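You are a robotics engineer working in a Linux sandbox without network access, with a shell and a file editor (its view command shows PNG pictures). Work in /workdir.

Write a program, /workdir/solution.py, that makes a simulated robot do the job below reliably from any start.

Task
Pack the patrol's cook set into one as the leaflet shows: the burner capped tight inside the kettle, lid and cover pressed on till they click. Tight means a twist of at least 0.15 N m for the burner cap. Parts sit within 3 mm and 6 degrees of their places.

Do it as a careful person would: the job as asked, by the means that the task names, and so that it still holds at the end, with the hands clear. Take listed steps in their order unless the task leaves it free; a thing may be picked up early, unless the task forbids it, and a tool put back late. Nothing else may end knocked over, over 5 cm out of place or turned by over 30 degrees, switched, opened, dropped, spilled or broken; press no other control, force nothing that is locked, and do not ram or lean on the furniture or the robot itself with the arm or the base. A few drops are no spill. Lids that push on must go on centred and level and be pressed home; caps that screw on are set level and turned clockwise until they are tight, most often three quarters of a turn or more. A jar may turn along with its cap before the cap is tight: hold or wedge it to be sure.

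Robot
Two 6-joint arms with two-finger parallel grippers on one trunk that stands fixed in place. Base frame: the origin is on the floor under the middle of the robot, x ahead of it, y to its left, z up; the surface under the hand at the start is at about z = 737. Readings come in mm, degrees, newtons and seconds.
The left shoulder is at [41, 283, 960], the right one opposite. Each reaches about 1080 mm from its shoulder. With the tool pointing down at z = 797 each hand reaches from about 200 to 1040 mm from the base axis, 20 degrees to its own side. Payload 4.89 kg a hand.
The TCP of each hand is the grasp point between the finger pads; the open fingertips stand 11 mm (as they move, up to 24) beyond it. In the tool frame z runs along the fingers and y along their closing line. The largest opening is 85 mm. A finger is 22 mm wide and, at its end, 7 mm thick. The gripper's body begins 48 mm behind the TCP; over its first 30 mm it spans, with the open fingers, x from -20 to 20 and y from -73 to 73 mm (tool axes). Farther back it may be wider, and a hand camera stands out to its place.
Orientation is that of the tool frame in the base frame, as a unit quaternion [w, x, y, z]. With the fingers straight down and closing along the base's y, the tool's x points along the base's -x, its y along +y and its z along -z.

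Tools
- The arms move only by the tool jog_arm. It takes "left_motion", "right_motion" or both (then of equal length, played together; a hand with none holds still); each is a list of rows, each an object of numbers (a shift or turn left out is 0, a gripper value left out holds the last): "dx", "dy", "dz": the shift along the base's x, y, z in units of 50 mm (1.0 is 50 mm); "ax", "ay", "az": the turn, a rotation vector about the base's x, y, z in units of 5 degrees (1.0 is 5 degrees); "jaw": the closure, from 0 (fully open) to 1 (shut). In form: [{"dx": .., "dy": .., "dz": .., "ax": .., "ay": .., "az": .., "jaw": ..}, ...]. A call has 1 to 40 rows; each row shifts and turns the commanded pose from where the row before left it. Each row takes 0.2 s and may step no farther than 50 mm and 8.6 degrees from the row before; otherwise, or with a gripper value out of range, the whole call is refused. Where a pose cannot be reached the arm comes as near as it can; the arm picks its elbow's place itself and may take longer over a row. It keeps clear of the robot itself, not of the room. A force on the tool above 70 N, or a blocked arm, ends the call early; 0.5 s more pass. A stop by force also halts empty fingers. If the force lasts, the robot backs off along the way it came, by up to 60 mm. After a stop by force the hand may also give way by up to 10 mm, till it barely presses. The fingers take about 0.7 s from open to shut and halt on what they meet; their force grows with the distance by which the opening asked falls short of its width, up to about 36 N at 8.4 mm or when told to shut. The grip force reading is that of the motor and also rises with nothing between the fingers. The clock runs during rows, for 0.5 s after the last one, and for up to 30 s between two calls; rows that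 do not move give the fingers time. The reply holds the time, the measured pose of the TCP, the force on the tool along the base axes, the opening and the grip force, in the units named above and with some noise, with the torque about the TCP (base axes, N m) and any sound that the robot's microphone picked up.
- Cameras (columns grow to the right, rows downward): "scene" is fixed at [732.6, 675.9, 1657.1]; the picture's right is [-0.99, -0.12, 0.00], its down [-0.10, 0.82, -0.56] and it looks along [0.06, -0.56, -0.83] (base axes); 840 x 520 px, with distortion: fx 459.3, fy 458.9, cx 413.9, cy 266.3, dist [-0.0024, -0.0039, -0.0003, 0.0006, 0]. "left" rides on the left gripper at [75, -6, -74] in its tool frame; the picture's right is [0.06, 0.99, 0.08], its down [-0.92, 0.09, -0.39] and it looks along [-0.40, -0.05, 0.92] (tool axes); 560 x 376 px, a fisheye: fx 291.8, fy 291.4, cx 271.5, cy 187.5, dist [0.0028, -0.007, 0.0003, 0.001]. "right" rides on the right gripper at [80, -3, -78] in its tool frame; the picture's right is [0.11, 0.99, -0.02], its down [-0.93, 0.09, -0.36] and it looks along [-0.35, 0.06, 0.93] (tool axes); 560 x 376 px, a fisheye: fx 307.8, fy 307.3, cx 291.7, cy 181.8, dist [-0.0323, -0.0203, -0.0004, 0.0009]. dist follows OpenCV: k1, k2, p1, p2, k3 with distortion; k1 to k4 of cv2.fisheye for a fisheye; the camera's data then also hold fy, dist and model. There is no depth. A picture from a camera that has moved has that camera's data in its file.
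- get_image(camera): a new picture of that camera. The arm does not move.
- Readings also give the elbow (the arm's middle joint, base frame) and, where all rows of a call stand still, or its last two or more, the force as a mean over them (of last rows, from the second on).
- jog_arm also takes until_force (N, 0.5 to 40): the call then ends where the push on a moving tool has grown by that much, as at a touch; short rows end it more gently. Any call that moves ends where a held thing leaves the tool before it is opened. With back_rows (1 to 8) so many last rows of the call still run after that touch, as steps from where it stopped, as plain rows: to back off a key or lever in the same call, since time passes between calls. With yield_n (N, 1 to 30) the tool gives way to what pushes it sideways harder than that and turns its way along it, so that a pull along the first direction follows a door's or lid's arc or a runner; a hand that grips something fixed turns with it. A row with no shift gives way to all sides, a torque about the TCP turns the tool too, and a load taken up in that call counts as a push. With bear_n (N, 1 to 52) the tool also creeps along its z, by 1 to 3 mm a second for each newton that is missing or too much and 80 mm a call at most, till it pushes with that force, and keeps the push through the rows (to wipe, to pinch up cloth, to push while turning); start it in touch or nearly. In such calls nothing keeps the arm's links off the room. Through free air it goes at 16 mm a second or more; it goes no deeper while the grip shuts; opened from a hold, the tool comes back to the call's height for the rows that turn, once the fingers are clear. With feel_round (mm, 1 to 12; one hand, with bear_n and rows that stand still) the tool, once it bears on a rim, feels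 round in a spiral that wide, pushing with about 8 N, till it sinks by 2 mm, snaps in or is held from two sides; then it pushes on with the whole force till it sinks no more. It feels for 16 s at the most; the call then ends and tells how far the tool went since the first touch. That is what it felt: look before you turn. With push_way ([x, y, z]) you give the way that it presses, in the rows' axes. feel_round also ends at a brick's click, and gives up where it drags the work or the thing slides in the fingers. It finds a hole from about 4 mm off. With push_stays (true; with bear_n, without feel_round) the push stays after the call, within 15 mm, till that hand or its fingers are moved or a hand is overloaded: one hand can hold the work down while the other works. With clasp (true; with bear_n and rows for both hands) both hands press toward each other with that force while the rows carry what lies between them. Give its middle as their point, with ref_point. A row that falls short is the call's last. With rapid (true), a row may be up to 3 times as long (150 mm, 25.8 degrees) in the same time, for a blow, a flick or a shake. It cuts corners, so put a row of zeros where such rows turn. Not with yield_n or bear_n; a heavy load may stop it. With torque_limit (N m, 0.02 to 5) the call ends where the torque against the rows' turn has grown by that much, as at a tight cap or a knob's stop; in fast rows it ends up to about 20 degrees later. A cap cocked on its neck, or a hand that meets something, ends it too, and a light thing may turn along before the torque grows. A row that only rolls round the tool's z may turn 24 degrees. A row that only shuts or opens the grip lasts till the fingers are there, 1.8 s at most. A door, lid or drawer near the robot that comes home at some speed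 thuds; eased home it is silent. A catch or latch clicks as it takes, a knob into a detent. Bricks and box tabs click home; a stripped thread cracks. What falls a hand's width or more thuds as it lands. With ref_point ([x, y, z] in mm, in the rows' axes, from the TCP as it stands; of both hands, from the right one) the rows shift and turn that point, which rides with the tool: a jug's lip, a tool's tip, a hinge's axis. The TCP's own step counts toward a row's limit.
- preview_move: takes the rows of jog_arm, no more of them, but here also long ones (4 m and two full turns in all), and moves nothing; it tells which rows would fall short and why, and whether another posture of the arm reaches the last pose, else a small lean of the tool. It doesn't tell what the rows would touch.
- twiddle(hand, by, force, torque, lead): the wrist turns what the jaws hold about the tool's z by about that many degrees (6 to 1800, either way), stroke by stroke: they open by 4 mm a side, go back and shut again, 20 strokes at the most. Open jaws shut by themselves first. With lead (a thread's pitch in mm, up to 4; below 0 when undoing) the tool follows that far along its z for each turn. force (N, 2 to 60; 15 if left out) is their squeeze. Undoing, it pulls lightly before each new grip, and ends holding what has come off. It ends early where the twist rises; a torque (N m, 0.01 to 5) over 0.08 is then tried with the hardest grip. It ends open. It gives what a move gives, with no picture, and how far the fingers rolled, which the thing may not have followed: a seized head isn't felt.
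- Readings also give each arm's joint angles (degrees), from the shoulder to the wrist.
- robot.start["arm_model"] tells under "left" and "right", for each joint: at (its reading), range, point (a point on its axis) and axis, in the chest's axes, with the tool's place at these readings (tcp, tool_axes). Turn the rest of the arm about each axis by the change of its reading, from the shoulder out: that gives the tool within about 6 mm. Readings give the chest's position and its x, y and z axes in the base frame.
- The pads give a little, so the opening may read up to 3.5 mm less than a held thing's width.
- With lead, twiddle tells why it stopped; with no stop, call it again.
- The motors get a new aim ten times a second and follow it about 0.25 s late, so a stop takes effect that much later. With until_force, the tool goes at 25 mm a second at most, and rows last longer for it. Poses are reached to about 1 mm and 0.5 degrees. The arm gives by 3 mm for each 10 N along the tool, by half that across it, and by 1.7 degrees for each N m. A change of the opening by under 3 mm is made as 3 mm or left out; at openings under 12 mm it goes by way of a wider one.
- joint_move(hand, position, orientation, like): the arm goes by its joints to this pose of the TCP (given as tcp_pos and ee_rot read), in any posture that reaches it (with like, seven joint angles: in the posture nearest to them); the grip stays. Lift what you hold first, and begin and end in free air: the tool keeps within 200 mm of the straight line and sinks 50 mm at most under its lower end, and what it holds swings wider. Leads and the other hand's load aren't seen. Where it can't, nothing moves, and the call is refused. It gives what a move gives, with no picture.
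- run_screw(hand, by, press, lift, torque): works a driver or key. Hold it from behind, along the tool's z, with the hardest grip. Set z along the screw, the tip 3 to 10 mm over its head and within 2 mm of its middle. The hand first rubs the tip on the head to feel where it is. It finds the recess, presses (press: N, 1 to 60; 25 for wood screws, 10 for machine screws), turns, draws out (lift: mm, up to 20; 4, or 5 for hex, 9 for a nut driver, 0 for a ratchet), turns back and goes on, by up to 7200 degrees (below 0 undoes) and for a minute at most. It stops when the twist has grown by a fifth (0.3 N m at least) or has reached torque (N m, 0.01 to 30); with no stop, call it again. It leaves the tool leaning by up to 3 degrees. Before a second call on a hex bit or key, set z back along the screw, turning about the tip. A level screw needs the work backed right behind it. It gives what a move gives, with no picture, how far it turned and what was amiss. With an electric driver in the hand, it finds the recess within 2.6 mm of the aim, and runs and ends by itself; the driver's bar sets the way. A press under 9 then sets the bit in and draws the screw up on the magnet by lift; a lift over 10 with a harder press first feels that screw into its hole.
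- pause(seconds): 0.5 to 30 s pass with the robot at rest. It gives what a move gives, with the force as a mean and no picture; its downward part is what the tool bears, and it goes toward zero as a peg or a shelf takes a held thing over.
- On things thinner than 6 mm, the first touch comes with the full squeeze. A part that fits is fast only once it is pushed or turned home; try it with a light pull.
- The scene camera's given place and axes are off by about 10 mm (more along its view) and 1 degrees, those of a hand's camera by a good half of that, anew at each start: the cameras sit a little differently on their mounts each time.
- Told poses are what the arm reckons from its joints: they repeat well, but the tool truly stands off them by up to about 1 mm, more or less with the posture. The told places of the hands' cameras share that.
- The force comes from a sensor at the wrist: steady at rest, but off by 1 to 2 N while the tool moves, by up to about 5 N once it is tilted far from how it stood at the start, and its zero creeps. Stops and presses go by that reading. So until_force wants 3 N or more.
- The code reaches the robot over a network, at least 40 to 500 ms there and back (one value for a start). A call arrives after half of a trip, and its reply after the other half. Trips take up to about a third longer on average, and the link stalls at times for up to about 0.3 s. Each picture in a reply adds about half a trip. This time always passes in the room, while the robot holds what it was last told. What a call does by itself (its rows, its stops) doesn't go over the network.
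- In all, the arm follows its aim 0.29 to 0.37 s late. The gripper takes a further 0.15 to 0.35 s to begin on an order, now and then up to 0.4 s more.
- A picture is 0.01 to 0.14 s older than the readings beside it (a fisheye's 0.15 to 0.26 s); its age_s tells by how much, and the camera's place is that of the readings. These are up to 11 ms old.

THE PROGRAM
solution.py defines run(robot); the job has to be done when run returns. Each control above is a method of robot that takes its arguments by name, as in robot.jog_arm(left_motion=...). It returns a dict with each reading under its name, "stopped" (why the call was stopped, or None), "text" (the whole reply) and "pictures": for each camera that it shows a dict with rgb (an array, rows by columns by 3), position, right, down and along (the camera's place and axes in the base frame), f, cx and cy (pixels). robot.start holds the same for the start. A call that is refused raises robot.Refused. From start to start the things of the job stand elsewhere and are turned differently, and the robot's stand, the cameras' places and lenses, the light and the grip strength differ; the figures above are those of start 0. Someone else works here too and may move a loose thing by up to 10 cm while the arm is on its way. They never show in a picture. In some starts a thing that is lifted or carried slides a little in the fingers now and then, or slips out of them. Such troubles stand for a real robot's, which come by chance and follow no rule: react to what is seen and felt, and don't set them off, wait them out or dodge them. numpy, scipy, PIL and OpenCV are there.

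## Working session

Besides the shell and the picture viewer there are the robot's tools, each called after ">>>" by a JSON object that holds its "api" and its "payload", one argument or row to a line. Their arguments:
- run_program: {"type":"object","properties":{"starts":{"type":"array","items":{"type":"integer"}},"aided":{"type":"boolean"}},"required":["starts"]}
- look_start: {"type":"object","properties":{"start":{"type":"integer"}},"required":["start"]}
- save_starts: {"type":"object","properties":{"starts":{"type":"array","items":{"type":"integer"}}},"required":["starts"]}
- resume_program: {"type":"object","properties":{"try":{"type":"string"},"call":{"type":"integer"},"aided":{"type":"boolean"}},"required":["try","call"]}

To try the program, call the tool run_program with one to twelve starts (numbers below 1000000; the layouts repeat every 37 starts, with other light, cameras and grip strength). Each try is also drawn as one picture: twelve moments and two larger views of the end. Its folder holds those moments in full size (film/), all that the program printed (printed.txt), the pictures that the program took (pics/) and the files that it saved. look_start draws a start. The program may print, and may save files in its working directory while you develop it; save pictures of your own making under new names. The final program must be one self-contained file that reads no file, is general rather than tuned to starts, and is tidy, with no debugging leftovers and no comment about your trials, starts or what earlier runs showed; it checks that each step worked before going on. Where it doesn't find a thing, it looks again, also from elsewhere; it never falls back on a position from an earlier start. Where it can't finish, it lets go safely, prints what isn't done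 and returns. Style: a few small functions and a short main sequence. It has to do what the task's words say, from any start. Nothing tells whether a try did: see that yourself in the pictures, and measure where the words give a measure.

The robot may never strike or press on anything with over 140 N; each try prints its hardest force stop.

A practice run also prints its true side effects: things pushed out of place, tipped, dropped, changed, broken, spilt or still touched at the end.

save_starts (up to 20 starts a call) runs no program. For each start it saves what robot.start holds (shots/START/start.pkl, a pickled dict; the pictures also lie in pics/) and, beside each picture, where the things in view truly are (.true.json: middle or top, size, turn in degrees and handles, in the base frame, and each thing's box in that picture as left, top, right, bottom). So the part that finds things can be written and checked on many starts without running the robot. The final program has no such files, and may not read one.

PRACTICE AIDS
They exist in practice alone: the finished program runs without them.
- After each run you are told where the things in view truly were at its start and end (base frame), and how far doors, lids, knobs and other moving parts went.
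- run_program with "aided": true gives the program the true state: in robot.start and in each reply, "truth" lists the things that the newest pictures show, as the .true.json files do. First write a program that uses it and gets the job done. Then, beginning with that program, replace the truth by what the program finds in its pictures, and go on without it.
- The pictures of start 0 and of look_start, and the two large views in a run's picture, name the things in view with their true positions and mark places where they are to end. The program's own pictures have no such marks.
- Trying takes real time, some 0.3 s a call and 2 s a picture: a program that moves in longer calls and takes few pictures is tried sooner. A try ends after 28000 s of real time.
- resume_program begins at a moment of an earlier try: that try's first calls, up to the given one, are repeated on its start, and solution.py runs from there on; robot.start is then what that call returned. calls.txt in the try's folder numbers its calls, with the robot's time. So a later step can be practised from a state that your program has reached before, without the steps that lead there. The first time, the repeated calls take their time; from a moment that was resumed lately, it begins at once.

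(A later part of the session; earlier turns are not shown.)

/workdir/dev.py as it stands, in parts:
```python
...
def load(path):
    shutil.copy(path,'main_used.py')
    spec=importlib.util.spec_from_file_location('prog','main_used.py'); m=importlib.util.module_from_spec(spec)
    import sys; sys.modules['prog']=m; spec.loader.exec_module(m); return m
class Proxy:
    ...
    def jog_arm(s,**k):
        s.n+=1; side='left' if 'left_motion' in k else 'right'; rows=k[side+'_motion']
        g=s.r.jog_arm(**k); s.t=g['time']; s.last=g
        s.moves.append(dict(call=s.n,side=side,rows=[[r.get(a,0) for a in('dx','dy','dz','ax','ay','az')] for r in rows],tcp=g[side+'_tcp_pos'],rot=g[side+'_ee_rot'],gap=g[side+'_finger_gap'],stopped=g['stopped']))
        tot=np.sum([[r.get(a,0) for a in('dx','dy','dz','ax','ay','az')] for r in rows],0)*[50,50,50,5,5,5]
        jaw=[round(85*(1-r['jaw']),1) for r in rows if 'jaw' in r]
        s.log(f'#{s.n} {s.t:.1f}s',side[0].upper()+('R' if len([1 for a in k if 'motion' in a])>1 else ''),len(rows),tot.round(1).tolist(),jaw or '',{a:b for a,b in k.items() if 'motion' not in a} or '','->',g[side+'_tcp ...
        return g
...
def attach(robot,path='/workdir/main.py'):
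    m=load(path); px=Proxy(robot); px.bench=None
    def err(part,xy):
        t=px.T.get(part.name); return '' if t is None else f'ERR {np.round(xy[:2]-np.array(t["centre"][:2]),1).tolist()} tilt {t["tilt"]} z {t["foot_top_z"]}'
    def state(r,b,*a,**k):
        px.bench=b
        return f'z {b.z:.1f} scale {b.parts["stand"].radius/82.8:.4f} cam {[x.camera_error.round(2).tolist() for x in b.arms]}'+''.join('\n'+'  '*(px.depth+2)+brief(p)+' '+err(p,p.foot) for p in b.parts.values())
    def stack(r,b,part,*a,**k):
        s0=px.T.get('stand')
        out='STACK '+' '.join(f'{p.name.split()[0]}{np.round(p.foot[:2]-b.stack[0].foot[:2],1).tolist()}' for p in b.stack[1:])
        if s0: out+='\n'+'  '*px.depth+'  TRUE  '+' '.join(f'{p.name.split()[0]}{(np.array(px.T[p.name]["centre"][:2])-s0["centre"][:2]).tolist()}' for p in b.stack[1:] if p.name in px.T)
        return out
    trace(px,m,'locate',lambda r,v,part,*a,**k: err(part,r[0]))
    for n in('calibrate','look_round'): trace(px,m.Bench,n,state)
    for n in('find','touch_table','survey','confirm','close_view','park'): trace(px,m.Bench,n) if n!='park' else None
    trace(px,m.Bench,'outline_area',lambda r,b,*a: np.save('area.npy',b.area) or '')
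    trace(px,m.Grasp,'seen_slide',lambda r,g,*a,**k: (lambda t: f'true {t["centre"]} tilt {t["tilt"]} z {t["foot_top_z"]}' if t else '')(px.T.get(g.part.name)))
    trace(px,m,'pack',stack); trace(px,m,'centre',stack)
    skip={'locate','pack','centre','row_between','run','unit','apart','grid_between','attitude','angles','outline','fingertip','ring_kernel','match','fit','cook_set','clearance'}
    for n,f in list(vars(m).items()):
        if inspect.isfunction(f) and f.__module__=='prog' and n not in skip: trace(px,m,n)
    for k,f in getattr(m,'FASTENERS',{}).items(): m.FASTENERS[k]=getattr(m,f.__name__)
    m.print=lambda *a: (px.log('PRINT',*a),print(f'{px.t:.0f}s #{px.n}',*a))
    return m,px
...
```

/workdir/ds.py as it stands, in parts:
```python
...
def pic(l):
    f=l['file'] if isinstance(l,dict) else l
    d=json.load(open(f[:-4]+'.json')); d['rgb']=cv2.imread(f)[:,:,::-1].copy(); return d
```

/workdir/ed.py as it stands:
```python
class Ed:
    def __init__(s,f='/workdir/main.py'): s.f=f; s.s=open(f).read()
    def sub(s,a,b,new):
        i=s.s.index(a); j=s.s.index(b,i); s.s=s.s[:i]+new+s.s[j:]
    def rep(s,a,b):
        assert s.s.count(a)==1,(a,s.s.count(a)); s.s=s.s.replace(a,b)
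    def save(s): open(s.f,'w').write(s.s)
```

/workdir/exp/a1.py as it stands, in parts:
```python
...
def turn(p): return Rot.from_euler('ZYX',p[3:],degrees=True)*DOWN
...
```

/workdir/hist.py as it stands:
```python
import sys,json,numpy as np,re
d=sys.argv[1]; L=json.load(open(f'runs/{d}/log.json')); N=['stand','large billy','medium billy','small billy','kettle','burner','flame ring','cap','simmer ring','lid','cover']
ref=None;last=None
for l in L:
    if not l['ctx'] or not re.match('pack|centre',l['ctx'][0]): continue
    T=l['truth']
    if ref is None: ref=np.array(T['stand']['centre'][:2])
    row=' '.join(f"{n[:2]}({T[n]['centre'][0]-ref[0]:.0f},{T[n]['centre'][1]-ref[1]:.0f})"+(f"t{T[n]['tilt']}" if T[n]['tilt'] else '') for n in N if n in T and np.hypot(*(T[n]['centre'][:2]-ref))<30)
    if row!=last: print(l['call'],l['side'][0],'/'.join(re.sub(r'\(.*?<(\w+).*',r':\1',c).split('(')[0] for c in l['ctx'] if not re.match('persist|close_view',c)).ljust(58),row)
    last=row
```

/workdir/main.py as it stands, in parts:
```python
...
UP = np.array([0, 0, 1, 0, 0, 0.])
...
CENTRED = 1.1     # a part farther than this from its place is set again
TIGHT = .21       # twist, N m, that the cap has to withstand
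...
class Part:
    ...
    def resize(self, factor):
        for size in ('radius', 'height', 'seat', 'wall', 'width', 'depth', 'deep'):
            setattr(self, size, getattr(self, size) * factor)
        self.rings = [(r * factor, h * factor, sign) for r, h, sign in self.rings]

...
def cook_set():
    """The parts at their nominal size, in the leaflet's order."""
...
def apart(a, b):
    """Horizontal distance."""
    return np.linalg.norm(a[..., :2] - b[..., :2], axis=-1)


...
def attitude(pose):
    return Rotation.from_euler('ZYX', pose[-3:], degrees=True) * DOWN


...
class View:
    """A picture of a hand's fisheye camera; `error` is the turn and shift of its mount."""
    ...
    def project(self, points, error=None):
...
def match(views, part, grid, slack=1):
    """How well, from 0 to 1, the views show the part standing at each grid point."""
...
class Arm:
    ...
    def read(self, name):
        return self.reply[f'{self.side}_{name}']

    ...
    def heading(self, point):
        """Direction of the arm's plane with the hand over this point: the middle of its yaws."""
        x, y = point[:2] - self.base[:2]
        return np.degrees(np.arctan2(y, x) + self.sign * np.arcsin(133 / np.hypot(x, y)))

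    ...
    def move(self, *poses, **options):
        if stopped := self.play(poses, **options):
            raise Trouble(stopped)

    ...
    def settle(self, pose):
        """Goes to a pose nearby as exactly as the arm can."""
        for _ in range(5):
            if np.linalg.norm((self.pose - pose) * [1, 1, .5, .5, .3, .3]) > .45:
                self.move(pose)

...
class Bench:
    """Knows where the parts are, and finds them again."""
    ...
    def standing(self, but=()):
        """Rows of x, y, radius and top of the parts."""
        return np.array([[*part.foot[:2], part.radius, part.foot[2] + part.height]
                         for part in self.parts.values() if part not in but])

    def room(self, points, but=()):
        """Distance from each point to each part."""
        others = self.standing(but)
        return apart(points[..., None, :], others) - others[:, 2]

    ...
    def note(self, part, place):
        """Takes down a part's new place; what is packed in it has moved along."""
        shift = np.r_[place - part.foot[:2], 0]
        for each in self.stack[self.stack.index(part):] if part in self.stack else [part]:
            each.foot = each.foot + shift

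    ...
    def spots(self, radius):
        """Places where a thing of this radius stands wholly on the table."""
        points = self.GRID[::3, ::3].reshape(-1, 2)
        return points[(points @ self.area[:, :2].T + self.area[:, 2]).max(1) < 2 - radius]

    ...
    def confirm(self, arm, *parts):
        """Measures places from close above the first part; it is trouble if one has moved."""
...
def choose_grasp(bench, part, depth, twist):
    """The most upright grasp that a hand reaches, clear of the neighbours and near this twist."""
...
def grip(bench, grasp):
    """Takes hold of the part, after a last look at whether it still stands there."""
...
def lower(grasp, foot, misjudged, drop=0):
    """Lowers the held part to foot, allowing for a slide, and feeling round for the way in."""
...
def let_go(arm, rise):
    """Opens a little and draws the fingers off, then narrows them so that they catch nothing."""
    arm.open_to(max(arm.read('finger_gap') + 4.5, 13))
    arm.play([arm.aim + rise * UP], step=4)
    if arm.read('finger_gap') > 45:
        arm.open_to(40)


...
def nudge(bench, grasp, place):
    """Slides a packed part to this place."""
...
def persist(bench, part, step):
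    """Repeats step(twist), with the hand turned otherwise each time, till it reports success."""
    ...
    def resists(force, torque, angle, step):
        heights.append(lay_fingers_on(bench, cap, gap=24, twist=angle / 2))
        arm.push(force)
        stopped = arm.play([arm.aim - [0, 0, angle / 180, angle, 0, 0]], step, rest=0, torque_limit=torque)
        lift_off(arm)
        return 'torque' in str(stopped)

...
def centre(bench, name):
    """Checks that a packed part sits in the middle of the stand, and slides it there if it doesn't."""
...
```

```bash
cd /workdir && python3 hist.py 019_start117 | tail -14; python3 hist.py 019_start121 | tail -12; python3 hist.py 019_start118 | tail -8; ls runs/019_start117; cat runs/019_start117/printed.txt; ls exp
```

```text
249 l pack/transfer:flame/lower:flame/seen_slide:flame           st(0,0) la(1,0) me(1,0) sm(0,0) ke(0,0) bu(0,0) fl(0,1)
270 l pack/transfer:cap/lower:cap/seen_slide:cap                 st(0,0) la(1,0) me(1,0) sm(0,0) ke(0,0) bu(0,0) fl(0,1) ca(1,2)
280 l pack/screw_tight:cap/lay_fingers_on:cap/confirm:cap        st(0,0) la(1,0) me(1,0) sm(0,0) ke(0,0) bu(0,0) fl(0,1) ca(0,1)
305 l pack/screw_tight:cap/lay_fingers_on:cap/confirm:cap        st(0,0) la(1,0) me(1,0) sm(0,0) ke(-1,0) bu(0,0) fl(0,1) ca(0,1)
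315 l pack/screw_tight:cap/lay_fingers_on:cap/confirm:cap        st(0,0) la(1,0) me(1,0) sm(0,0) ke(-1,0) bu(0,0) fl(0,1) ca(-1,1)
324 l pack/confirm:cap                                           st(0,0) la(1,0) me(1,0) sm(0,0) ke(0,0) bu(0,0) fl(2,1) ca(1,1)
351 l pack/transfer:simmer/lower:simmer/seen_slide:simmer        st(0,0) la(1,0) me(1,0) sm(0,0) ke(0,0) bu(1,1) fl(2,1) ca(1,1) si(2,2)
362 l pack/sits_home:simmer/lay_fingers_on:simmer/confirm:simmer st(0,0) la(1,0) me(1,0) sm(0,0) ke(1,2) bu(1,1) fl(3,3) ca(3,4) si(3,4)
382 l pack/transfer:lid/lower:lid/seen_slide:lid                 st(0,0) la(1,0) me(1,0) sm(0,0) ke(1,2) bu(1,1) fl(3,3) ca(3,4) si(3,4) li(2,3)
392 l pack/press_home:lid/lay_fingers_on:lid/confirm:lid         st(0,0) la(1,0) me(1,0) sm(0,0) ke(1,3) bu(1,1) fl(3,4) ca(3,4) si(3,4) li(1,3)
407 l pack/confirm:lid                                           st(0,0) la(1,0) me(1,0) sm(0,0) ke(0,3) bu(1,1) fl(3,4) ca(3,4) si(2,4) li(0,3)
424 l centre/confirm:stand                                       st(0,0) la(1,0) me(1,0) sm(0,0) ke(0,1) bu(1,1) fl(2,2) ca(3,4) si(2,2) li(0,1)
436 l pack/transfer:cover/lower:cover/seen_slide:cover           st(0,0) la(1,0) me(1,0) sm(0,0) ke(0,1) bu(1,1) fl(2,2) ca(3,4) si(2,2) li(0,1) co(1,1)
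445 l pack/press_home:cover/lay_fingers_on:cover/confirm:cover   st(1,0) la(1,0) me(1,1) sm(0,0) ke(0,1) bu(1,1) fl(2,2) ca(3,4) si(2,2) li(0,1) co(1,0)
314 l pack/screw_tight:cap/lay_fingers_on:cap/confirm:cap        st(0,0) la(1,0) me(0,0) sm(0,0) ke(1,-1) bu(0,1) fl(0,1) ca(0,1)
327 l pack/confirm:cap                                           st(0,0) la(1,0) me(1,0) sm(1,0) ke(1,-1) bu(1,1) fl(1,1) ca(1,1)
354 l pack/transfer:simmer/lower:simmer/seen_slide:simmer        st(0,0) la(1,0) me(1,0) sm(1,0) ke(1,-1) bu(1,1) fl(1,1) ca(1,1) si(1,0)
364 l pack/sits_home:simmer/lay_fingers_on:simmer/confirm:simmer st(0,0) la(1,0) me(1,0) sm(1,0) ke(2,1) bu(1,2) fl(1,2) ca(1,2) si(1,2)
375 l pack/relocate:lid/confirm:lid                              st(0,0) la(1,0) me(1,0) sm(1,-1) ke(2,1) bu(2,2) fl(1,2) ca(2,2) si(2,2)
408 l pack/transfer:lid/lower:lid/seen_slide:lid                 st(0,0) la(1,0) me(1,0) sm(1,-1) ke(2,1) bu(2,2) fl(1,2) ca(2,2) si(2,2) li(1,0)
416 l pack/press_home:lid/lay_fingers_on:lid/confirm:lid         st(0,0) la(1,0) me(1,0) sm(1,-1) ke(1,1) bu(1,2) fl(1,2) ca(1,2) si(1,2) li(1,1)
425 l pack/confirm:lid                                           st(0,0) la(1,0) me(1,0) sm(0,0) ke(1,1) bu(1,3) fl(1,2) ca(1,3) si(1,2) li(1,1)
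439 l centre/confirm:stand                                       st(0,0) la(1,0) me(1,0) sm(1,0) ke(0,0) bu(0,1) fl(0,1) ca(0,1) si(0,1) li(0,0)
460 r pack/transfer:cover/lower:cover/seen_slide:cover           st(0,0) la(1,0) me(1,0) sm(1,0) ke(0,0) bu(0,1) fl(0,1) ca(0,1) si(0,1) li(0,0) co(1,-1)
467 r pack/press_home:cover/lay_fingers_on:cover/confirm:cover   st(2,0) la(1,0) me(1,0) sm(1,0) ke(0,0) bu(0,1) fl(0,1) ca(0,1) si(0,1) li(0,0) co(1,0)
475 r pack/confirm:cover                                         st(1,0) la(1,0) me(1,0) sm(1,0) ke(0,0) bu(0,1) fl(0,1) ca(0,1) si(0,1) li(0,0) co(1,0)
359 l pack/transfer:simmer/lower:simmer/seen_slide:simmer        st(0,0) la(1,0) me(-1,0) sm(1,1) ke(1,0) bu(1,0) fl(1,0) ca(1,0) si(2,1)t1
367 l pack/sits_home:simmer/lay_fingers_on:simmer/confirm:simmer st(0,0) la(1,0) me(-1,0) sm(1,1) ke(1,0) bu(1,0) fl(1,0) ca(1,0) si(1,0)
373 l pack/confirm:kettle                                        st(0,0) la(1,0) me(-1,0) sm(1,0) ke(1,0) bu(1,0) fl(1,0) ca(1,0) si(1,0)
392 l pack/transfer:lid/lower:lid/seen_slide:lid                 st(0,0) la(1,0) me(-1,0) sm(1,0) ke(1,0) bu(1,0) fl(1,0) ca(1,0) si(1,0) li(0,1)
398 l pack/press_home:lid/lay_fingers_on:lid/confirm:lid         st(0,0) la(1,0) me(-1,0) sm(1,1) ke(1,1) bu(1,1) fl(1,1) ca(1,1) si(1,0) li(1,1)
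427 r pack/transfer:cover/lower:cover/seen_slide:cover           st(0,0) la(1,0) me(-1,0) sm(1,1) ke(1,1) bu(1,1) fl(1,1) ca(1,1) si(1,0) li(1,1) co(-1,1)
435 r pack/press_home:cover/lay_fingers_on:cover/confirm:cover   st(0,0) la(1,0) me(-1,0) sm(1,1) ke(1,1) bu(1,1) fl(1,1) ca(1,1) si(1,0) li(1,1) co(1,0)
448 r pack/confirm:cover                                         st(0,0) la(1,0) me(0,0) sm(1,1) ke(1,1) bu(1,1) fl(1,1) ca(1,1) si(1,0) li(1,1) co(0,0)
__pycache__
area.npy
calls.txt
film
film.png
log.json
main_used.py
moves.json
pics
printed.txt
solution.py
trace.txt
END calls 460 pictures 106 time 891 cpu 50
__pycache__
a1.py
e1.py
e2.py
e3.py
e4.py
e5.py
e6.py
harness.py
lib.py
main_v1.py
```

```bash
cd /workdir && sed -n 340,347p runs/019_start116/calls.txt | cut -c1-150; grep -h "left the tool" -B3 runs/*/trace.txt | grep -E "^ *#" | sed 's/^ *//' | cut -c1-170
cat > solution.py <<'E'
import sys
sys.path.insert(0,'/workdir')
import dev, numpy as np
def body(m,px):
    r=px.r
    def jog(rows,**k):
        g=r.jog_arm(left_motion=rows,**k); print(round(g['time'],1),g['left_tcp_pos'],g['left_ft_force'],g['left_torque'],g['left_finger_gap'],g['stopped'],g.get('heard')); return g
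    for i in range(4): jog([{'az':-.6}]*2)
    jog([{'dx':0}]*5)
    for i in range(3): jog([{'az':-1.6}]*2)
    jog([{'dx':0}]*5)
    jog([{'dx':3.6/50/7,'dy':-1.4/50/7,'dz':27.2/50/7}]*7+[{'dx':0}]*2)
    jog([{'dz':.1}]*8)
def run(robot): dev.run(robot,body=body)
E
```

```text
340 767.8 s jog_arm
341 769.2 s jog_arm
342 770.8 s jog_arm
343 774.4 s jog_arm
344 777.9 s jog_arm
345 780.6 s jog_arm
346 783.0 s jog_arm
347 784.9 s jog_arm
#196 393.9s R 16 [48.7, 116.0, 37.7, 0.1, -0.0, 9.7]   -> [649.0, -255.2, 844.9] F [-0.4, 0.0, -0.2] Tz -0.01 gap 15.4 STOP stopped in row 4 (right hand): the held thing 
#197 395.3s R 4 [0, 0, 0, 0, 0, 0] [0.0]  -> [649.1, -255.2, 844.6] F [0.0, -0.2, -0.2] Tz 0.0 gap 0.0  
#304 644.1s R 40 [0.0, 0.0, -1.8, -0.0, -0.0, -319.0]  {'torque_limit': 0.07} -> [752.0, 16.2, 828.9] F [1.6, 0.2, 18.1] Tz 0.02 gap 23.1  
#305 645.9s R 5 [1.4, 0.6, 10.5, 0.0, 0.0, 0.0]   -> [751.6, 16.0, 829.7] F [0.0, 0.7, 0.8] Tz 0.0 gap 22.1  
#306 646.9s R 5 [0.0, 0.0, 8.0, 0.0, 0.0, 0.0]   -> [751.8, 16.0, 836.7] F [0.1, 0.9, -0.3] Tz -0.01 gap 25.1 STOP stopped in row 3 (right hand): the held thing left the 
#259 543.2s L 26 [145.6, -328.2, 54.8, 0.0, -0.0, -25.2]   -> [719.3, 207.4, 860.3] F [-0.2, 0.1, 0.2] Tz -0.02 gap 0.0 STOP stopped in row 13 (left hand): the held thing
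#260 544.6s L 4 [0, 0, 0, 0, 0, 0] [0.0]  -> [719.3, 207.2, 860.4] F [0.0, 0.2, 0.2] Tz -0.02 gap 0.0  
#343 717.9s R 40 [0.0, 0.0, -1.8, 0.0, 0.0, -319.0]  {'torque_limit': 0.07} -> [803.6, 16.4, 815.3] F [0.0, -1.0, 17.0] Tz 0.03 gap 21.6  
#344 719.5s R 5 [1.3, 0.5, 9.9, 0.0, 0.0, 0.0]   -> [803.2, 16.8, 816.0] F [1.5, 0.3, 2.7] Tz 0.01 gap 20.9  
#345 720.5s R 5 [0.0, 0.0, 8.0, 0.0, 0.0, 0.0]   -> [802.7, 16.9, 821.1] F [1.1, 0.9, -0.6] Tz -0.01 gap 24.5 STOP stopped in row 3 (right hand): the held thing left the 
#359 762.3s R 20 [0.0, 0.0, -0.4, 0.0, 0.0, -79.0]  {'torque_limit': 0.21} -> [803.4, 18.9, 813.6] F [-0.3, 0.6, 9.0] Tz 0.02 gap 25.9 STOP stopped in row 4 (right hand):
#360 763.8s R 4 [0.7, 0.3, 5.2, 0.0, 0.0, 0.0]   -> [803.5, 18.7, 814.7] F [1.3, 1.5, 0.9] Tz 0.0 gap 22.8  
#361 764.8s R 5 [0.0, 0.0, 8.0, 0.0, 0.0, 0.0]   -> [802.9, 18.7, 820.8] F [1.5, 1.3, -0.8] Tz 0.0 gap 22.8 STOP stopped in row 3 (right hand): the held thing left the to
#448 930.8s R 4 [0, 0, 0, 0, 0, 0] [0.0]  -> [803.2, 16.5, 917.3] F [1.1, 0.9, -5.4] Tz 0.01 gap 31.2  
#449 934.9s R 27 [3.2, -493.9, 6.9, 0.2, -0.1, -36.2]   -> [805.2, -349.1, 924.4] F [1.3, 1.1, -0.1] Tz 0.0 gap 0.0 STOP stopped in row 19 (right hand): the held thing le
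#282 picture 72 left
#283 665.6s L 21 [-80.6, 126.9, 19.1, 0.0, 0.1, -73.4]   -> [862.9, 145.8, 833.3] F [-0.6, -1.0, -0.5] Tz 0.01 gap 0.0 STOP stopped in row 18 (left hand): the held thing 
#284 667.4s L 4 [0, 0, 0, 0, 0, 0] [0.0]  -> [862.8, 145.6, 833.1] F [-0.6, -0.8, -0.4] Tz 0.02 gap 0.0  
```

>>> {"api": "resume_program", "payload": {
  "try": "019_start116",
  "call": 344,
  "aided": true
}}

```text
start 116: the program ran to its end; ended at 796 s after 11 calls; force stops 0; side effects: none; picture: runs/020_start116/film.png
truly, at the start (base frame, mm): cooker stand middle [893.0, 184.0, 770.0], turned -169.0 degrees; large billy middle [642.0, 226.0, 771.0], turned -88.0 degrees; medium billy middle [749.0, -134.0, 773.0], turned -167.0 degrees; small billy middle [838.0, -273.0, 775.0], turned 162.0 degrees; camp kettle middle [793.0, 364.0, 775.0], turned 95.0 degrees; spirit burner middle [501.0, 527.0, 758.0], turned -176.0 degrees; flame ring middle [733.0, 150.0, 755.0], turned -95.0 degrees; simmer ring middle [751.0, 64.0, 753.0], turned 83.0 degrees; burner cap middle [612.0, 415.0, 756.0], turned -84.0 degrees; camp kettle lid middle [718.0, 506.0, 757.0], turned -42.0 degrees; cooker cover middle [925.0, -71.0, 782.0], turned -64.0 degrees
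truly, at the end (base frame, mm): cooker stand middle [682.0, 32.0, 770.0], turned 176.0 degrees; large billy middle [683.0, 32.0, 775.0], turned -104.0 degrees; medium billy middle [684.0, 31.0, 781.0], turned -156.0 degrees; small billy middle [684.0, 31.0, 786.0], turned 179.0 degrees; camp kettle middle [684.0, 30.0, 790.0], turned 57.0 degrees; spirit burner middle [681.0, 31.0, 777.0], turned 71.0 degrees; flame ring middle [681.0, 31.0, 788.0], turned -166.0 degrees; simmer ring middle [825.0, 62.0, 753.0], turned 125.0 degrees; burner cap middle [681.0, 31.0, 791.0], turned -179.0 degrees; camp kettle lid middle [718.0, 506.0, 757.0], turned -42.0 degrees; cooker cover middle [925.0, -71.0, 782.0], turned -64.0 degrees
779.6 [682.5, 31.2, 822.1] [1.5, 0.3, 47.9] [-0.03, 0.21, 0.07] 23.7 None None
780.9 [682.9, 30.6, 822.1] [0.1, -0.5, 48.2] [-0.05, 0.07, 0.1] 23.7 None None
782.2 [682.6, 30.7, 822.1] [0.4, 0.0, 48.2] [0.0, 0.09, 0.09] 23.7 None None
783.5 [682.7, 30.8, 822.1] [-0.9, -0.9, 48.3] [-0.04, 0.22, 0.1] 23.7 None None
785.4 [682.2, 31.1, 822.0] [0.3, -0.9, 47.9] [0.01, 0.2, 0.01] 23.7 None None
786.9 [682.2, 31.0, 822.0] [-0.5, -0.8, 48.3] [0.07, 0.32, 0.08] 23.7 None None
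788.2 [682.3, 30.6, 821.9] [-0.6, 0.0, 47.8] [0.18, 0.23, 0.17] 23.7 None None
789.5 [682.1, 31.1, 821.9] [-1.4, 0.0, 48.0] [0.32, 0.04, 0.17] 23.7 None None
791.4 [682.3, 30.8, 821.8] [-0.4, -0.5, 48.1] [0.29, -0.01, 0.02] 23.7 None None
793.7 [681.6, 31.2, 824.7] [-0.1, 0.8, 1.6] [-0.08, 0.01, 0.0] 21.6 stopped in row 9 (left hand): the held thing left the tool; the commanded pose is now the measured one None
796.2 [681.5, 31.4, 864.6] [0.1, -0.1, 0.0] [0.01, 0.03, -0.01] 24.8 None None
END calls 0 pictures 0 time 778 cpu 0
```

```bash
cd /workdir && cat > t_turn.py <<'E'
import sys,glob,json,numpy as np
for d in sorted(sum((glob.glob(f'runs/{a}*') for a in sys.argv[1:]),[])):
    try: L=json.load(open(d+'/log.json'))
    except Exception: continue
    out=[];seen=False;n=0
    for l in L:
        c=' '.join(l['ctx'])
        if 'screw_tight' in c: seen=True
        elif seen: n+=1
        if seen and n<2 and 'cap' in l['seen']:
            T=l['truth']; k=[k for k in T['cap'] if 'turn' in k][0]
            out.append((round((T['cap'][k]-T['burner'][k])%360), round(T['burner'][k]), round(T['kettle'][k]),'' if 'burner' in l['seen'] else '?'))
    print(d,out)
E
python3 t_turn.py 016 017 018 019
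```

```text
runs/016_start111 []
runs/016_start112 []Traceback (most recent call last):
  File "/workdir/t_turn.py", line 11, in <module>
    T=l['truth']; k=[k for k in T['cap'] if 'turn' in k][0]
                    ~~~~~~~~~~~~~~~~~~~~~~~~~~~~~~~~~~~~^^^
IndexError: list index out of range
```

```bash
cd /workdir && python3 -c "
import json;L=json.load(open('runs/019_start116/log.json'));print(L[85]['truth']['cap'],L[85]['truth']['burner'],L[85]['seen'])"
```

```text
{'name': 'burner cap', 'centre': [684.0, 30.0, 791.0], 'size': [47.0, 46.0, 19.0], 'yaw': -123.0, 'tilt': 0, 'foot_top_z': [782.0, 801.0]} {'name': 'spirit burner', 'centre': [684.0, 30.0, 777.0], 'size': [47.0, 47.0, 24.0], 'yaw': 120.0, 'tilt': 0, 'foot_top_z': [765.0, 789.0]} ['stand', 'large billy', 'medium billy', 'small billy', 'kettle', 'burner', 'flame ring', 'simmer ring', 'cap', 'lid', 'cover', 'leaflet']
```

```bash
cd /workdir && sed -i "s/k=\[k for k in T\['cap'\] if 'turn' in k\]\[0\]/k='yaw'/" t_turn.py && python3 t_turn.py 016 017 018 019
```

```text
runs/016_start111 []
runs/016_start112 []
runs/018_start113 [(143, 159, 25, ''), (187, 156, 25, ''), (230, 154, 24, ''), (24, 156, 26, ''), (14, 153, 25, '')]
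runs/018_start114 [(150, -160, -92, ''), (193, -162, -93, ''), (236, -164, -94, ''), (47, -170, -94, ''), (28, -174, -95, '')]
runs/018_start115 [(296, -94, 97, ''), (341, -97, 96, ''), (74, -95, 95, ''), (63, -95, 95, '')]
runs/018_start116 []
runs/019_start116 [(109, 132, 67, ''), (155, 127, 65, ''), (201, 122, 63, ''), (130, 123, 63, ''), (117, 120, 61, '')]
runs/019_start117 [(282, -83, 164, '?'), (323, -83, 163, '?'), (4, -83, 161, '?'), (352, -83, 161, '?'), (342, -83, 161, '?')]
runs/019_start118 [(36, 32, 11, ''), (82, 27, 10, ''), (127, 23, 9, ''), (91, 24, 9, ''), (79, 22, 8, '')]
runs/019_start119 []
runs/019_start120 [(82, 180, -157, ''), (127, 177, -158, ''), (170, 175, -158, ''), (85, 179, -158, ''), (72, 175, -159, '')]
runs/019_start121 [(107, 22, 52, ''), (151, 19, 52, ''), (194, 17, 51, ''), (176, 20, 51, ''), (165, 17, 51, '')]
```

```bash
cd /workdir && cat ds.py mont.py; cat > t_cap.py <<'E'
import numpy as np, cv2, glob, main as m
from ds import load,pic
tiles=[]
for d in ['018_start113','018_start114','018_start115','019_start116','019_start117','019_start118','019_start120','019_start121']:
    L=load(d); row=[]
    ov=[l for l in L[:12] if 'cap' in l['seen']]
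    ov.sort(key=lambda l: np.hypot(*(np.array(l['tcp'][:2])-l['truth']['cap']['centre'][:2])))
    cl=[l for l in L if any('confirm' in c and '<cap' in c for c in l['ctx'])]
    hv=[l for l in L if any('grip(' in c and '<cap' in c for c in l['ctx'])]
    for l in (ov[0],cl[0],hv[0],cl[-1]):
        p=pic(l); cal=[x for x in L if x['cal'] and x['side']==l['side']][-1]['cal']
        v=m.View(p,np.array(cal['err'])); c=np.array(l['truth']['cap']['centre'],float)
        px=v.project(c+[0,0,5]); r=int(np.linalg.norm(v.project(c+[38,0,5])-px))
        im=cv2.getRectSubPix(np.uint8(p['rgb']),(2*r,2*r),tuple(map(float,px)))
        row.append(cv2.resize(im,(150,150),interpolation=cv2.INTER_CUBIC))
    tiles.append(np.vstack(row))
cv2.imwrite('v/caps.png',np.hstack(tiles)[...,::-1])
E
python3 t_cap.py
```

```text
import json,glob,os,numpy as np,cv2
def load(run):
    L=json.load(open(f'{run}/log.json'))
    files=sorted(f for f in glob.glob(f'{run}/pics/*.png') if not os.path.basename(f).startswith('000_'))
    assert len(files)==len(L),(len(files),len(L))
    for l,f in zip(L,files): l['file']=f
    return L
def pic(l):
    f=l['file'] if isinstance(l,dict) else l
    d=json.load(open(f[:-4]+'.json')); d['rgb']=cv2.imread(f)[:,:,::-1].copy(); return d
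import cv2,sys,numpy as np
def mont(files,out,cols,scale=1):
    ims=[cv2.imread(f) if isinstance(f,str) else f for f in files]
    ims=[cv2.resize(i,None,fx=scale,fy=scale,interpolation=cv2.INTER_AREA if scale<1 else cv2.INTER_CUBIC) for i in ims]
    h=max(i.shape[0] for i in ims);w=max(i.shape[1] for i in ims)
    rows=(len(ims)+cols-1)//cols
    M=np.zeros((rows*h,cols*w,3),np.uint8)
    for k,i in enumerate(ims): M[k//cols*h:k//cols*h+i.shape[0],k%cols*w:k%cols*w+i.shape[1]]=i
    cv2.imwrite(out,M)
if __name__=='__main__':
    mont(sys.argv[4:],sys.argv[1],int(sys.argv[2]),float(sys.argv[3]))Traceback (most recent call last):
  File "/workdir/t_cap.py", line 5, in <module>
    L=load(d); row=[]
  File "/workdir/ds.py", line 3, in load
    L=json.load(open(f'{run}/log.json'))
                ~~~~^^^^^^^^^^^^^^^^^^^
FileNotFoundError: [Errno 2] No such file or directory: '018_start113/log.json'
```

View /workdir/v/caps.png

```text
The path /workdir/v/caps.png does not exist. Please provide a valid path.
```

```bash
cd /workdir && sed -i "s/L=load(d)/L=load('runs\/'+d)/" t_cap.py && python3 t_cap.py
```

```text
(no output)
```

View /workdir/v/caps.png

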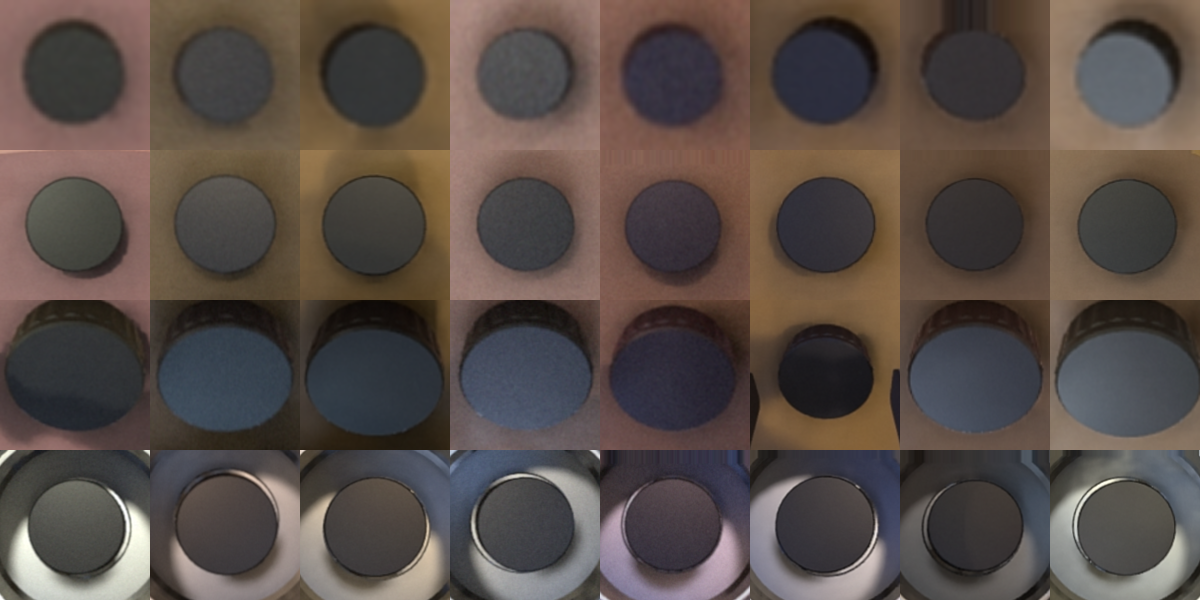

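```bash
cd /workdir && cat > t_find.py <<'E'
import sys,numpy as np, cv2, glob, main as m
from dataclasses import replace
from ds import load,pic
alts={'cur':None,'one':[(23.6,19.6,0)],'three':[(22.5,20.3,-1),(23.9,19,1),(23.6,19.6,0)],'two':[(23.9,19,1),(23.4,19.8,0)]}
for d in sorted(sum((glob.glob(f'runs/{a}*') for a in sys.argv[1:]),[])):
    L=load(d); cal={s:[x for x in L if x['cal'] and x['side']==s][-1]['cal'] for s in('left','right')}
    V=[m.View(pic(l),np.array(cal[l['side']]['err'])) for l in L[:12]]; T=L[11]['truth']; c=cal['left']
    P=m.cook_set()
    for p in P: p.resize(c['scale']); p.foot=np.r_[T[p.name]['centre'][:2],c['z']]
    def ev(p):
        s=m.match(V,p,m.Bench.GRID); near=m.apart(m.Bench.GRID,p.foot)<8; t=s[near].max(); s[m.apart(m.Bench.GRID,p.foot)<15]=0; f=s.max()
        for o in P: s[m.apart(m.Bench.GRID,o.foot)<o.radius+p.radius-10]=0
        return '%2d/%2d/%2d'%(100*t,100*f,100*s.max())
    cap=P[7]
    print(d[-3:],' '.join(p.name[:2]+ev(p) for p in P),'|',' '.join(k+ev(replace(cap,rings=[(r*c['scale'],h*c['scale'],s) for r,h,s in a])) for k,a in alts.items() if a))
E
python3 t_find.py 018 019
```

```text
113 st57/35/ 0 la49/30/16 me48/35/16 sm44/36/15 ke45/25/21 bu44/40/19 fl60/38/22 ca41/22/22 si86/35/24 li81/43/32 co65/36/ 0 | one77/46/46 three53/30/30 two71/49/49
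114 st45/32/ 0 la51/27/14 me49/37/14 sm56/34/17 ke51/21/17 bu43/41/20 fl82/38/20 ca39/27/21 si83/48/24 li84/32/31 co63/37/ 0 | one72/50/43 three50/34/28 two60/41/41
115 st50/30/ 0 la54/23/16 me45/39/17 sm45/31/16 ke55/27/27 bu41/44/38 fl79/38/35 ca36/29/29 si87/38/30 li87/35/35 co75/38/ 0 | one68/57/57 three47/38/38 two58/40/33
116 st51/27/ 0 la51/28/14 me47/41/13 sm41/36/15 ke43/25/18 bu43/42/17 fl81/39/21 ca38/22/21 si89/40/21 li84/51/34 co59/28/ 0 | one71/42/41 three49/29/28 two62/47/47
116 st51/27/ 0 la51/28/14 me47/41/13 sm41/36/15 ke43/25/19 bu43/42/17 fl81/40/20 ca38/22/19 si90/41/20 li84/50/36 co59/28/ 0 | one71/42/41 three48/29/27 two63/46/46
117 st48/29/ 0 la48/28/12 me47/35/14 sm53/36/15 ke54/22/20 bu48/38/14 fl80/34/18 ca38/28/21 si84/38/22 li74/43/25 co55/37/ 0 | one73/50/43 three50/35/28 two65/46/46
118 st54/36/ 0 la43/18/15 me37/30/15 sm45/24/17 ke52/25/18 bu46/41/21 fl84/36/22 ca33/30/23 si88/41/29 li86/37/37 co67/36/ 7 | one62/52/47 three42/37/31 two50/50/50
119 st52/35/ 0 la41/24/15 me43/31/16 sm41/32/18 ke45/22/20 bu46/46/26 fl80/40/20 ca39/29/19 si92/29/29 li87/48/35 co75/38/ 0 | one73/50/41 three50/35/26 two65/40/34
120 st45/20/ 0 la45/22/17 me37/31/17 sm36/26/15 ke52/22/18 bu48/44/15 fl81/37/26 ca34/24/17 si87/30/23 li76/34/30 co54/30/ 2 | one65/43/37 three44/30/24 two52/36/29
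121 st52/24/ 0 la50/29/17 me50/37/15 sm42/36/15 ke48/22/19 bu45/46/16 fl88/36/20 ca38/25/21 si91/31/21 li74/45/36 co62/35/ 0 | one73/46/44 three50/32/28 two59/45/45
```

```bash
cd /workdir && cp main.py exp/main_v2.py && cat > /tmp/e.py <<'E'
import sys; sys.path.insert(0,'/workdir')
from ed import Ed
e=Ed()
e.rep("SEEN = .3         #","SEEN = .25        #")
e.rep("TIGHT = .21       # twist, N m, that the cap has to withstand\n","PLAY = 3.2        # room between the walls of two nested pots\n")
e.rep("""        self.aim = way[-1] + (.5 * miss if poses and abs(miss[2]) < 2 else 0)
""","""        pushing = miss[2] > 1 and self.read('ft_force')[2] > 2
        self.aim = way[-1] + (.5 * miss if poses and not pushing else 0)
""")
e.rep("""    def reaches(self, foot):
""","""    def foot(self):
        \"\"\"Where the held part's foot is now.\"\"\"
        pose, hand = self.pose(self.part.foot), self.arm.aim
        return hand[:3] + (attitude(hand) * attitude(pose).inv()).apply(self.part.foot - pose[:3])

    def reaches(self, foot):
""")
e.sub("def carry(bench","def lower(",'''def route(bench, grasp, start, end, margin):
    """Places for the held part's foot: low over the bare table, and round the others or else over them."""
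    def heights(points):
        gaps = np.maximum(bench.room(points, but=[part]) - part.radius - margin, 0)
        tops = bench.standing(but=[part])[:, 3] - gaps * (1 - grasp.lean / 60)
        return tops.max(-1, initial=bench.z) + margin

    part, vias = grasp.part, bench.spots(grasp.part.radius)
    vias = np.vstack([start, vias[apart(vias, grasp.arm.base) < 850]])
    cost = sum(apart(vias, place) * (heights(np.linspace(vias, place, 12)).mean(0) - bench.z + 20)
               for place in (start, end))
    via = vias[cost.argmin()]
    way = np.vstack([np.linspace(a, b, int(apart(a, b) / 20) + 2) for a, b in ((start, via), (via, end))])
    return np.c_[way, maximum_filter1d(heights(way), 3)]


def carry(bench, grasp, foot, margin=15):
    """Carries the held part to where it is about to enter its place."""
    arm, start = grasp.arm, grasp.foot()
    way = route(bench, grasp, start[:2], foot[:2], margin)
    twists = np.linspace(arm.aim[3] - arm.heading(start), grasp.twist, len(way))
    poses = [grasp._replace(twist=twist).pose(place) for twist, place in zip(twists, way)]
    if grasp.part.radius < 40:
        poses.append(grasp.pose(foot) + (margin + 4) * UP)
    arm.move(*poses, step=24)


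''')
e.rep("from scipy.signal","from scipy.ndimage import maximum_filter1d\nfrom scipy.signal")
e.sub("def nudge(","def persist(",'''def nudge(bench, grasp, *places):
    """Slides a packed part to these places in turn."""
    arm, part = grasp.arm, grasp.part
    grip(bench, grasp)
    for place in places:
        arm.settle(grasp.pose(np.r_[place, part.foot[2] + .7]))
    let_go(arm, grasp.depth + 3)
    bench.note(part, places[-1])


''')
e.rep("""    for force in (48, 48, 56, 63):
        any(resists(22, .07, 319, 8) for _ in range(3))
        if resists(force, TIGHT, 79, 4) and heights[-1] < heights[0] - 2:
""","""    for force, torque in ((52, .26), (52, .21), (58, .21), (63, .19)):
        any(resists(22, .07, 319, 8) for _ in range(3))
        if resists(force, torque, 79, 4) and heights[-1] < heights[0] - 2:
""")
e.sub("def centre(","def run(",'''def centre(bench, name, by=None):
    """Sees to it that a packed part sits in the stand's middle; a full pot is pushed by what is in it."""
    def step(twist):
        bench.confirm(bench.working, stand, part, gripped)
        middle, miss = stand.foot[:2], apart(part.foot, stand.foot)
        if miss < next(allowances):
            return True
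        beyond = middle + (middle - part.foot[:2]) * (PLAY / miss if by else 0)
        nudge(bench, choose_grasp(bench, gripped, gripped.depth, twist), beyond, middle)

    stand, part, gripped = bench.stack[0], bench.parts[name], bench.parts[by or name]
    allowances = iter(np.linspace(CENTRED + .4 * bool(by), 2.8, 10))
    persist(bench, part, step)


''')
e.rep("""        for name in ('small billy', 'kettle', 'cap'):
            centre(bench, name)
""","""        centre(bench, 'small billy', by='kettle')
        centre(bench, 'kettle')
        centre(bench, 'cap')
""")
e.rep("""        for name in ('small billy', 'lid'):
            centre(bench, name)
""","""        centre(bench, 'small billy', by='lid')
        centre(bench, 'lid')
""")
e.save()
E
python3 /tmp/e.py && cp exp/harness.py solution.py && cat solution.py && python3 -c "import main" && sed -i "s/'cook_set','clearance'}/'cook_set','clearance','route'}/" dev.py
```

```text
import sys
sys.path.insert(0,'/workdir')
import dev
def run(robot): dev.run(robot)
```

>>> {"api": "run_program", "payload": {
  "starts": [116,119,120,122,123,124],
  "aided": true
}}

```text
start 116: the program ran to its end; ended at 1041 s after 477 calls; force stops 0; side effects: none; picture: runs/021_start116/film.png
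truly, at the start (base frame, mm): cooker stand middle [893.0, 184.0, 770.0], turned -169.0 degrees; large billy middle [642.0, 226.0, 771.0], turned -88.0 degrees; medium billy middle [749.0, -134.0, 773.0], turned -167.0 degrees; small billy middle [838.0, -273.0, 775.0], turned 162.0 degrees; camp kettle middle [793.0, 364.0, 775.0], turned 95.0 degrees; spirit burner middle [501.0, 527.0, 758.0], turned -176.0 degrees; flame ring middle [733.0, 150.0, 755.0], turned -95.0 degrees; simmer ring middle [751.0, 64.0, 753.0], turned 83.0 degrees; burner cap middle [612.0, 415.0, 756.0], turned -84.0 degrees; camp kettle lid middle [718.0, 506.0, 757.0], turned -42.0 degrees; cooker cover middle [925.0, -71.0, 782.0], turned -64.0 degrees
truly, at the end (base frame, mm): cooker stand middle [682.0, 33.0, 770.0], turned 175.0 degrees; large billy middle [682.0, 33.0, 775.0], turned -104.0 degrees; medium billy middle [683.0, 32.0, 781.0], turned -156.0 degrees; small billy middle [682.0, 32.0, 786.0], turned -178.0 degrees; camp kettle middle [682.0, 32.0, 790.0], turned 60.0 degrees; camp kettle lid middle [682.0, 32.0, 824.0], turned -82.0 degrees; cooker cover middle [682.0, 33.0, 823.0], turned -51.0 degrees
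414s #178 kettle: the fingers met something; trying again
726s #313 small billy: the fingers met something; trying again
END calls 477 pictures 115 time 1041 cpu 42

start 119: the program ran to its end; ended at 1314 s after 577 calls; force stops 0; side effects: none; picture: runs/021_start119/film.png
truly, at the start (base frame, mm): cooker stand middle [799.0, -74.0, 773.0], turned -106.0 degrees; large billy middle [932.0, 189.0, 774.0], turned -83.0 degrees; medium billy middle [677.0, -283.0, 776.0], turned -42.0 degrees; small billy middle [765.0, -562.0, 778.0], turned -86.0 degrees; camp kettle middle [860.0, -293.0, 778.0], turned 52.0 degrees; spirit burner middle [663.0, -55.0, 761.0], turned -135.0 degrees; flame ring middle [944.0, 18.0, 757.0], turned -62.0 degrees; simmer ring middle [822.0, 314.0, 756.0], turned -169.0 degrees; burner cap middle [630.0, 303.0, 759.0], turned -51.0 degrees; camp kettle lid middle [718.0, 296.0, 760.0], turned 12.0 degrees; cooker cover middle [719.0, 111.0, 786.0], turned 61.0 degrees
truly, at the end (base frame, mm): cooker stand middle [698.0, -96.0, 773.0], turned -106.0 degrees; large billy middle [699.0, -95.0, 778.0], turned -106.0 degrees; cooker cover middle [698.0, -96.0, 827.0], turned 47.0 degrees
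298s #112 large billy: stopped in row 5 (left hand): the held thing left the tool; the commanded pose is now the measured one; trying again
991s #425 kettle: the fingers met something; trying again
END calls 577 pictures 124 time 1314 cpu 44

start 120: the program ran to its end; ended at 999 s after 434 calls; force stops 0; side effects: none; picture: runs/021_start120/film.png
truly, at the start (base frame, mm): cooker stand middle [905.0, -172.0, 767.0], turned -98.0 degrees; large billy middle [920.0, -467.0, 769.0], turned 175.0 degrees; medium billy middle [771.0, -35.0, 771.0], turned 179.0 degrees; small billy middle [812.0, -640.0, 773.0], turned 152.0 degrees; camp kettle middle [753.0, -348.0, 773.0], turned 167.0 degrees; spirit burner middle [808.0, 152.0, 755.0], turned 146.0 degrees; flame ring middle [752.0, -171.0, 751.0], turned 18.0 degrees; simmer ring middle [1050.0, -222.0, 749.0], turned 167.0 degrees; burner cap middle [850.0, 255.0, 752.0], turned -107.0 degrees; camp kettle lid middle [899.0, 344.0, 753.0], turned 5.0 degrees; cooker cover middle [1014.0, 73.0, 780.0], turned -23.0 degrees
truly, at the end (base frame, mm): cooker stand middle [788.0, 4.0, 767.0], turned -84.0 degrees; large billy middle [787.0, 2.0, 773.0], turned -153.0 degrees; cooker cover middle [788.0, 4.0, 824.0], turned -31.0 degrees
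END calls 434 pictures 115 time 999 cpu 44

start 122: the program ran to its end; ended at 1064 s after 484 calls; force stops 0; side effects: none; picture: runs/021_start122/film.png
truly, at the start (base frame, mm): cooker stand middle [898.0, 37.0, 766.0], turned -82.0 degrees; large billy middle [912.0, -158.0, 768.0], turned -68.0 degrees; medium billy middle [899.0, -399.0, 770.0], turned -116.0 degrees; small billy middle [745.0, -198.0, 772.0], turned 95.0 degrees; camp kettle middle [656.0, 193.0, 772.0], turned 44.0 degrees; spirit burner middle [645.0, 465.0, 755.0], turned 4.0 degrees; flame ring middle [749.0, 23.0, 751.0], turned -133.0 degrees; simmer ring middle [640.0, -77.0, 749.0], turned -63.0 degrees; burner cap middle [673.0, 408.0, 752.0], turned -161.0 degrees; camp kettle lid middle [880.0, 468.0, 754.0], turned 75.0 degrees; cooker cover middle [856.0, 267.0, 779.0], turned -87.0 degrees
truly, at the end (base frame, mm): cooker stand middle [757.0, 11.0, 766.0], turned -86.0 degrees; large billy middle [758.0, 11.0, 772.0], turned -54.0 degrees; cooker cover middle [757.0, 11.0, 820.0], turned -106.0 degrees
END calls 484 pictures 111 time 1064 cpu 42

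start 123: the program ran to its end; ended at 1118 s after 547 calls; force stops 0; side effects: none; picture: runs/021_start123/film.png
truly, at the start (base frame, mm): cooker stand middle [737.0, -40.0, 769.0], turned -11.0 degrees; large billy middle [824.0, -221.0, 771.0], turned -113.0 degrees; medium billy middle [833.0, -447.0, 773.0], turned 81.0 degrees; small billy middle [632.0, -200.0, 775.0], turned 110.0 degrees; camp kettle middle [565.0, 209.0, 775.0], turned 95.0 degrees; spirit burner middle [552.0, 355.0, 757.0], turned 93.0 degrees; flame ring middle [574.0, 16.0, 753.0], turned 66.0 degrees; simmer ring middle [686.0, 142.0, 751.0], turned 23.0 degrees; burner cap middle [594.0, -41.0, 754.0], turned -119.0 degrees; camp kettle lid middle [747.0, 443.0, 755.0], turned -10.0 degrees; cooker cover middle [815.0, 243.0, 783.0], turned -70.0 degrees
truly, at the end (base frame, mm): cooker stand middle [737.0, -40.0, 769.0], turned -11.0 degrees; large billy middle [737.0, -41.0, 775.0], turned -97.0 degrees; cooker cover middle [737.0, -40.0, 826.0], turned -92.0 degrees
394s #178 kettle: the fingers met something; trying again
456s #215 burner: stopped in row 6 (left hand): the held thing left the tool; the commanded pose is now the measured one; trying again
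509s #246 burner: the burner was not where it had been; trying again
END calls 547 pictures 123 time 1118 cpu 57

start 124: the program ran to its end; ended at 1216 s after 606 calls; force stops 0; side effects: none; picture: runs/021_start124/film.png
truly, at the start (base frame, mm): cooker stand middle [707.0, 146.0, 773.0], turned -65.0 degrees; large billy middle [583.0, 306.0, 775.0], turned -67.0 degrees; medium billy middle [872.0, -54.0, 777.0], turned 167.0 degrees; small billy middle [620.0, -115.0, 779.0], turned -81.0 degrees; camp kettle middle [832.0, -276.0, 779.0], turned 60.0 degrees; spirit burner middle [575.0, 28.0, 762.0], turned -154.0 degrees; flame ring middle [524.0, 487.0, 758.0], turned 76.0 degrees; simmer ring middle [505.0, 611.0, 756.0], turned -81.0 degrees; burner cap middle [552.0, 143.0, 759.0], turned 178.0 degrees; camp kettle lid middle [640.0, 575.0, 760.0], turned -161.0 degrees; cooker cover middle [746.0, 387.0, 786.0], turned -71.0 degrees; cook set leaflet middle [1001.0, 334.0, 880.0], turned -66.0 degrees
truly, at the end (base frame, mm): cooker stand middle [707.0, 147.0, 773.0], turned -65.0 degrees; large billy middle [708.0, 146.0, 779.0], turned -83.0 degrees; cooker cover middle [707.0, 147.0, 828.0], turned -91.0 degrees
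644s #321 burner: it came to rest 3 mm off its height; trying again
894s #441 small billy: the fingers met something; trying again
964s #478 kettle: the fingers met something; trying again
END calls 606 pictures 113 time 1216 cpu 44
```

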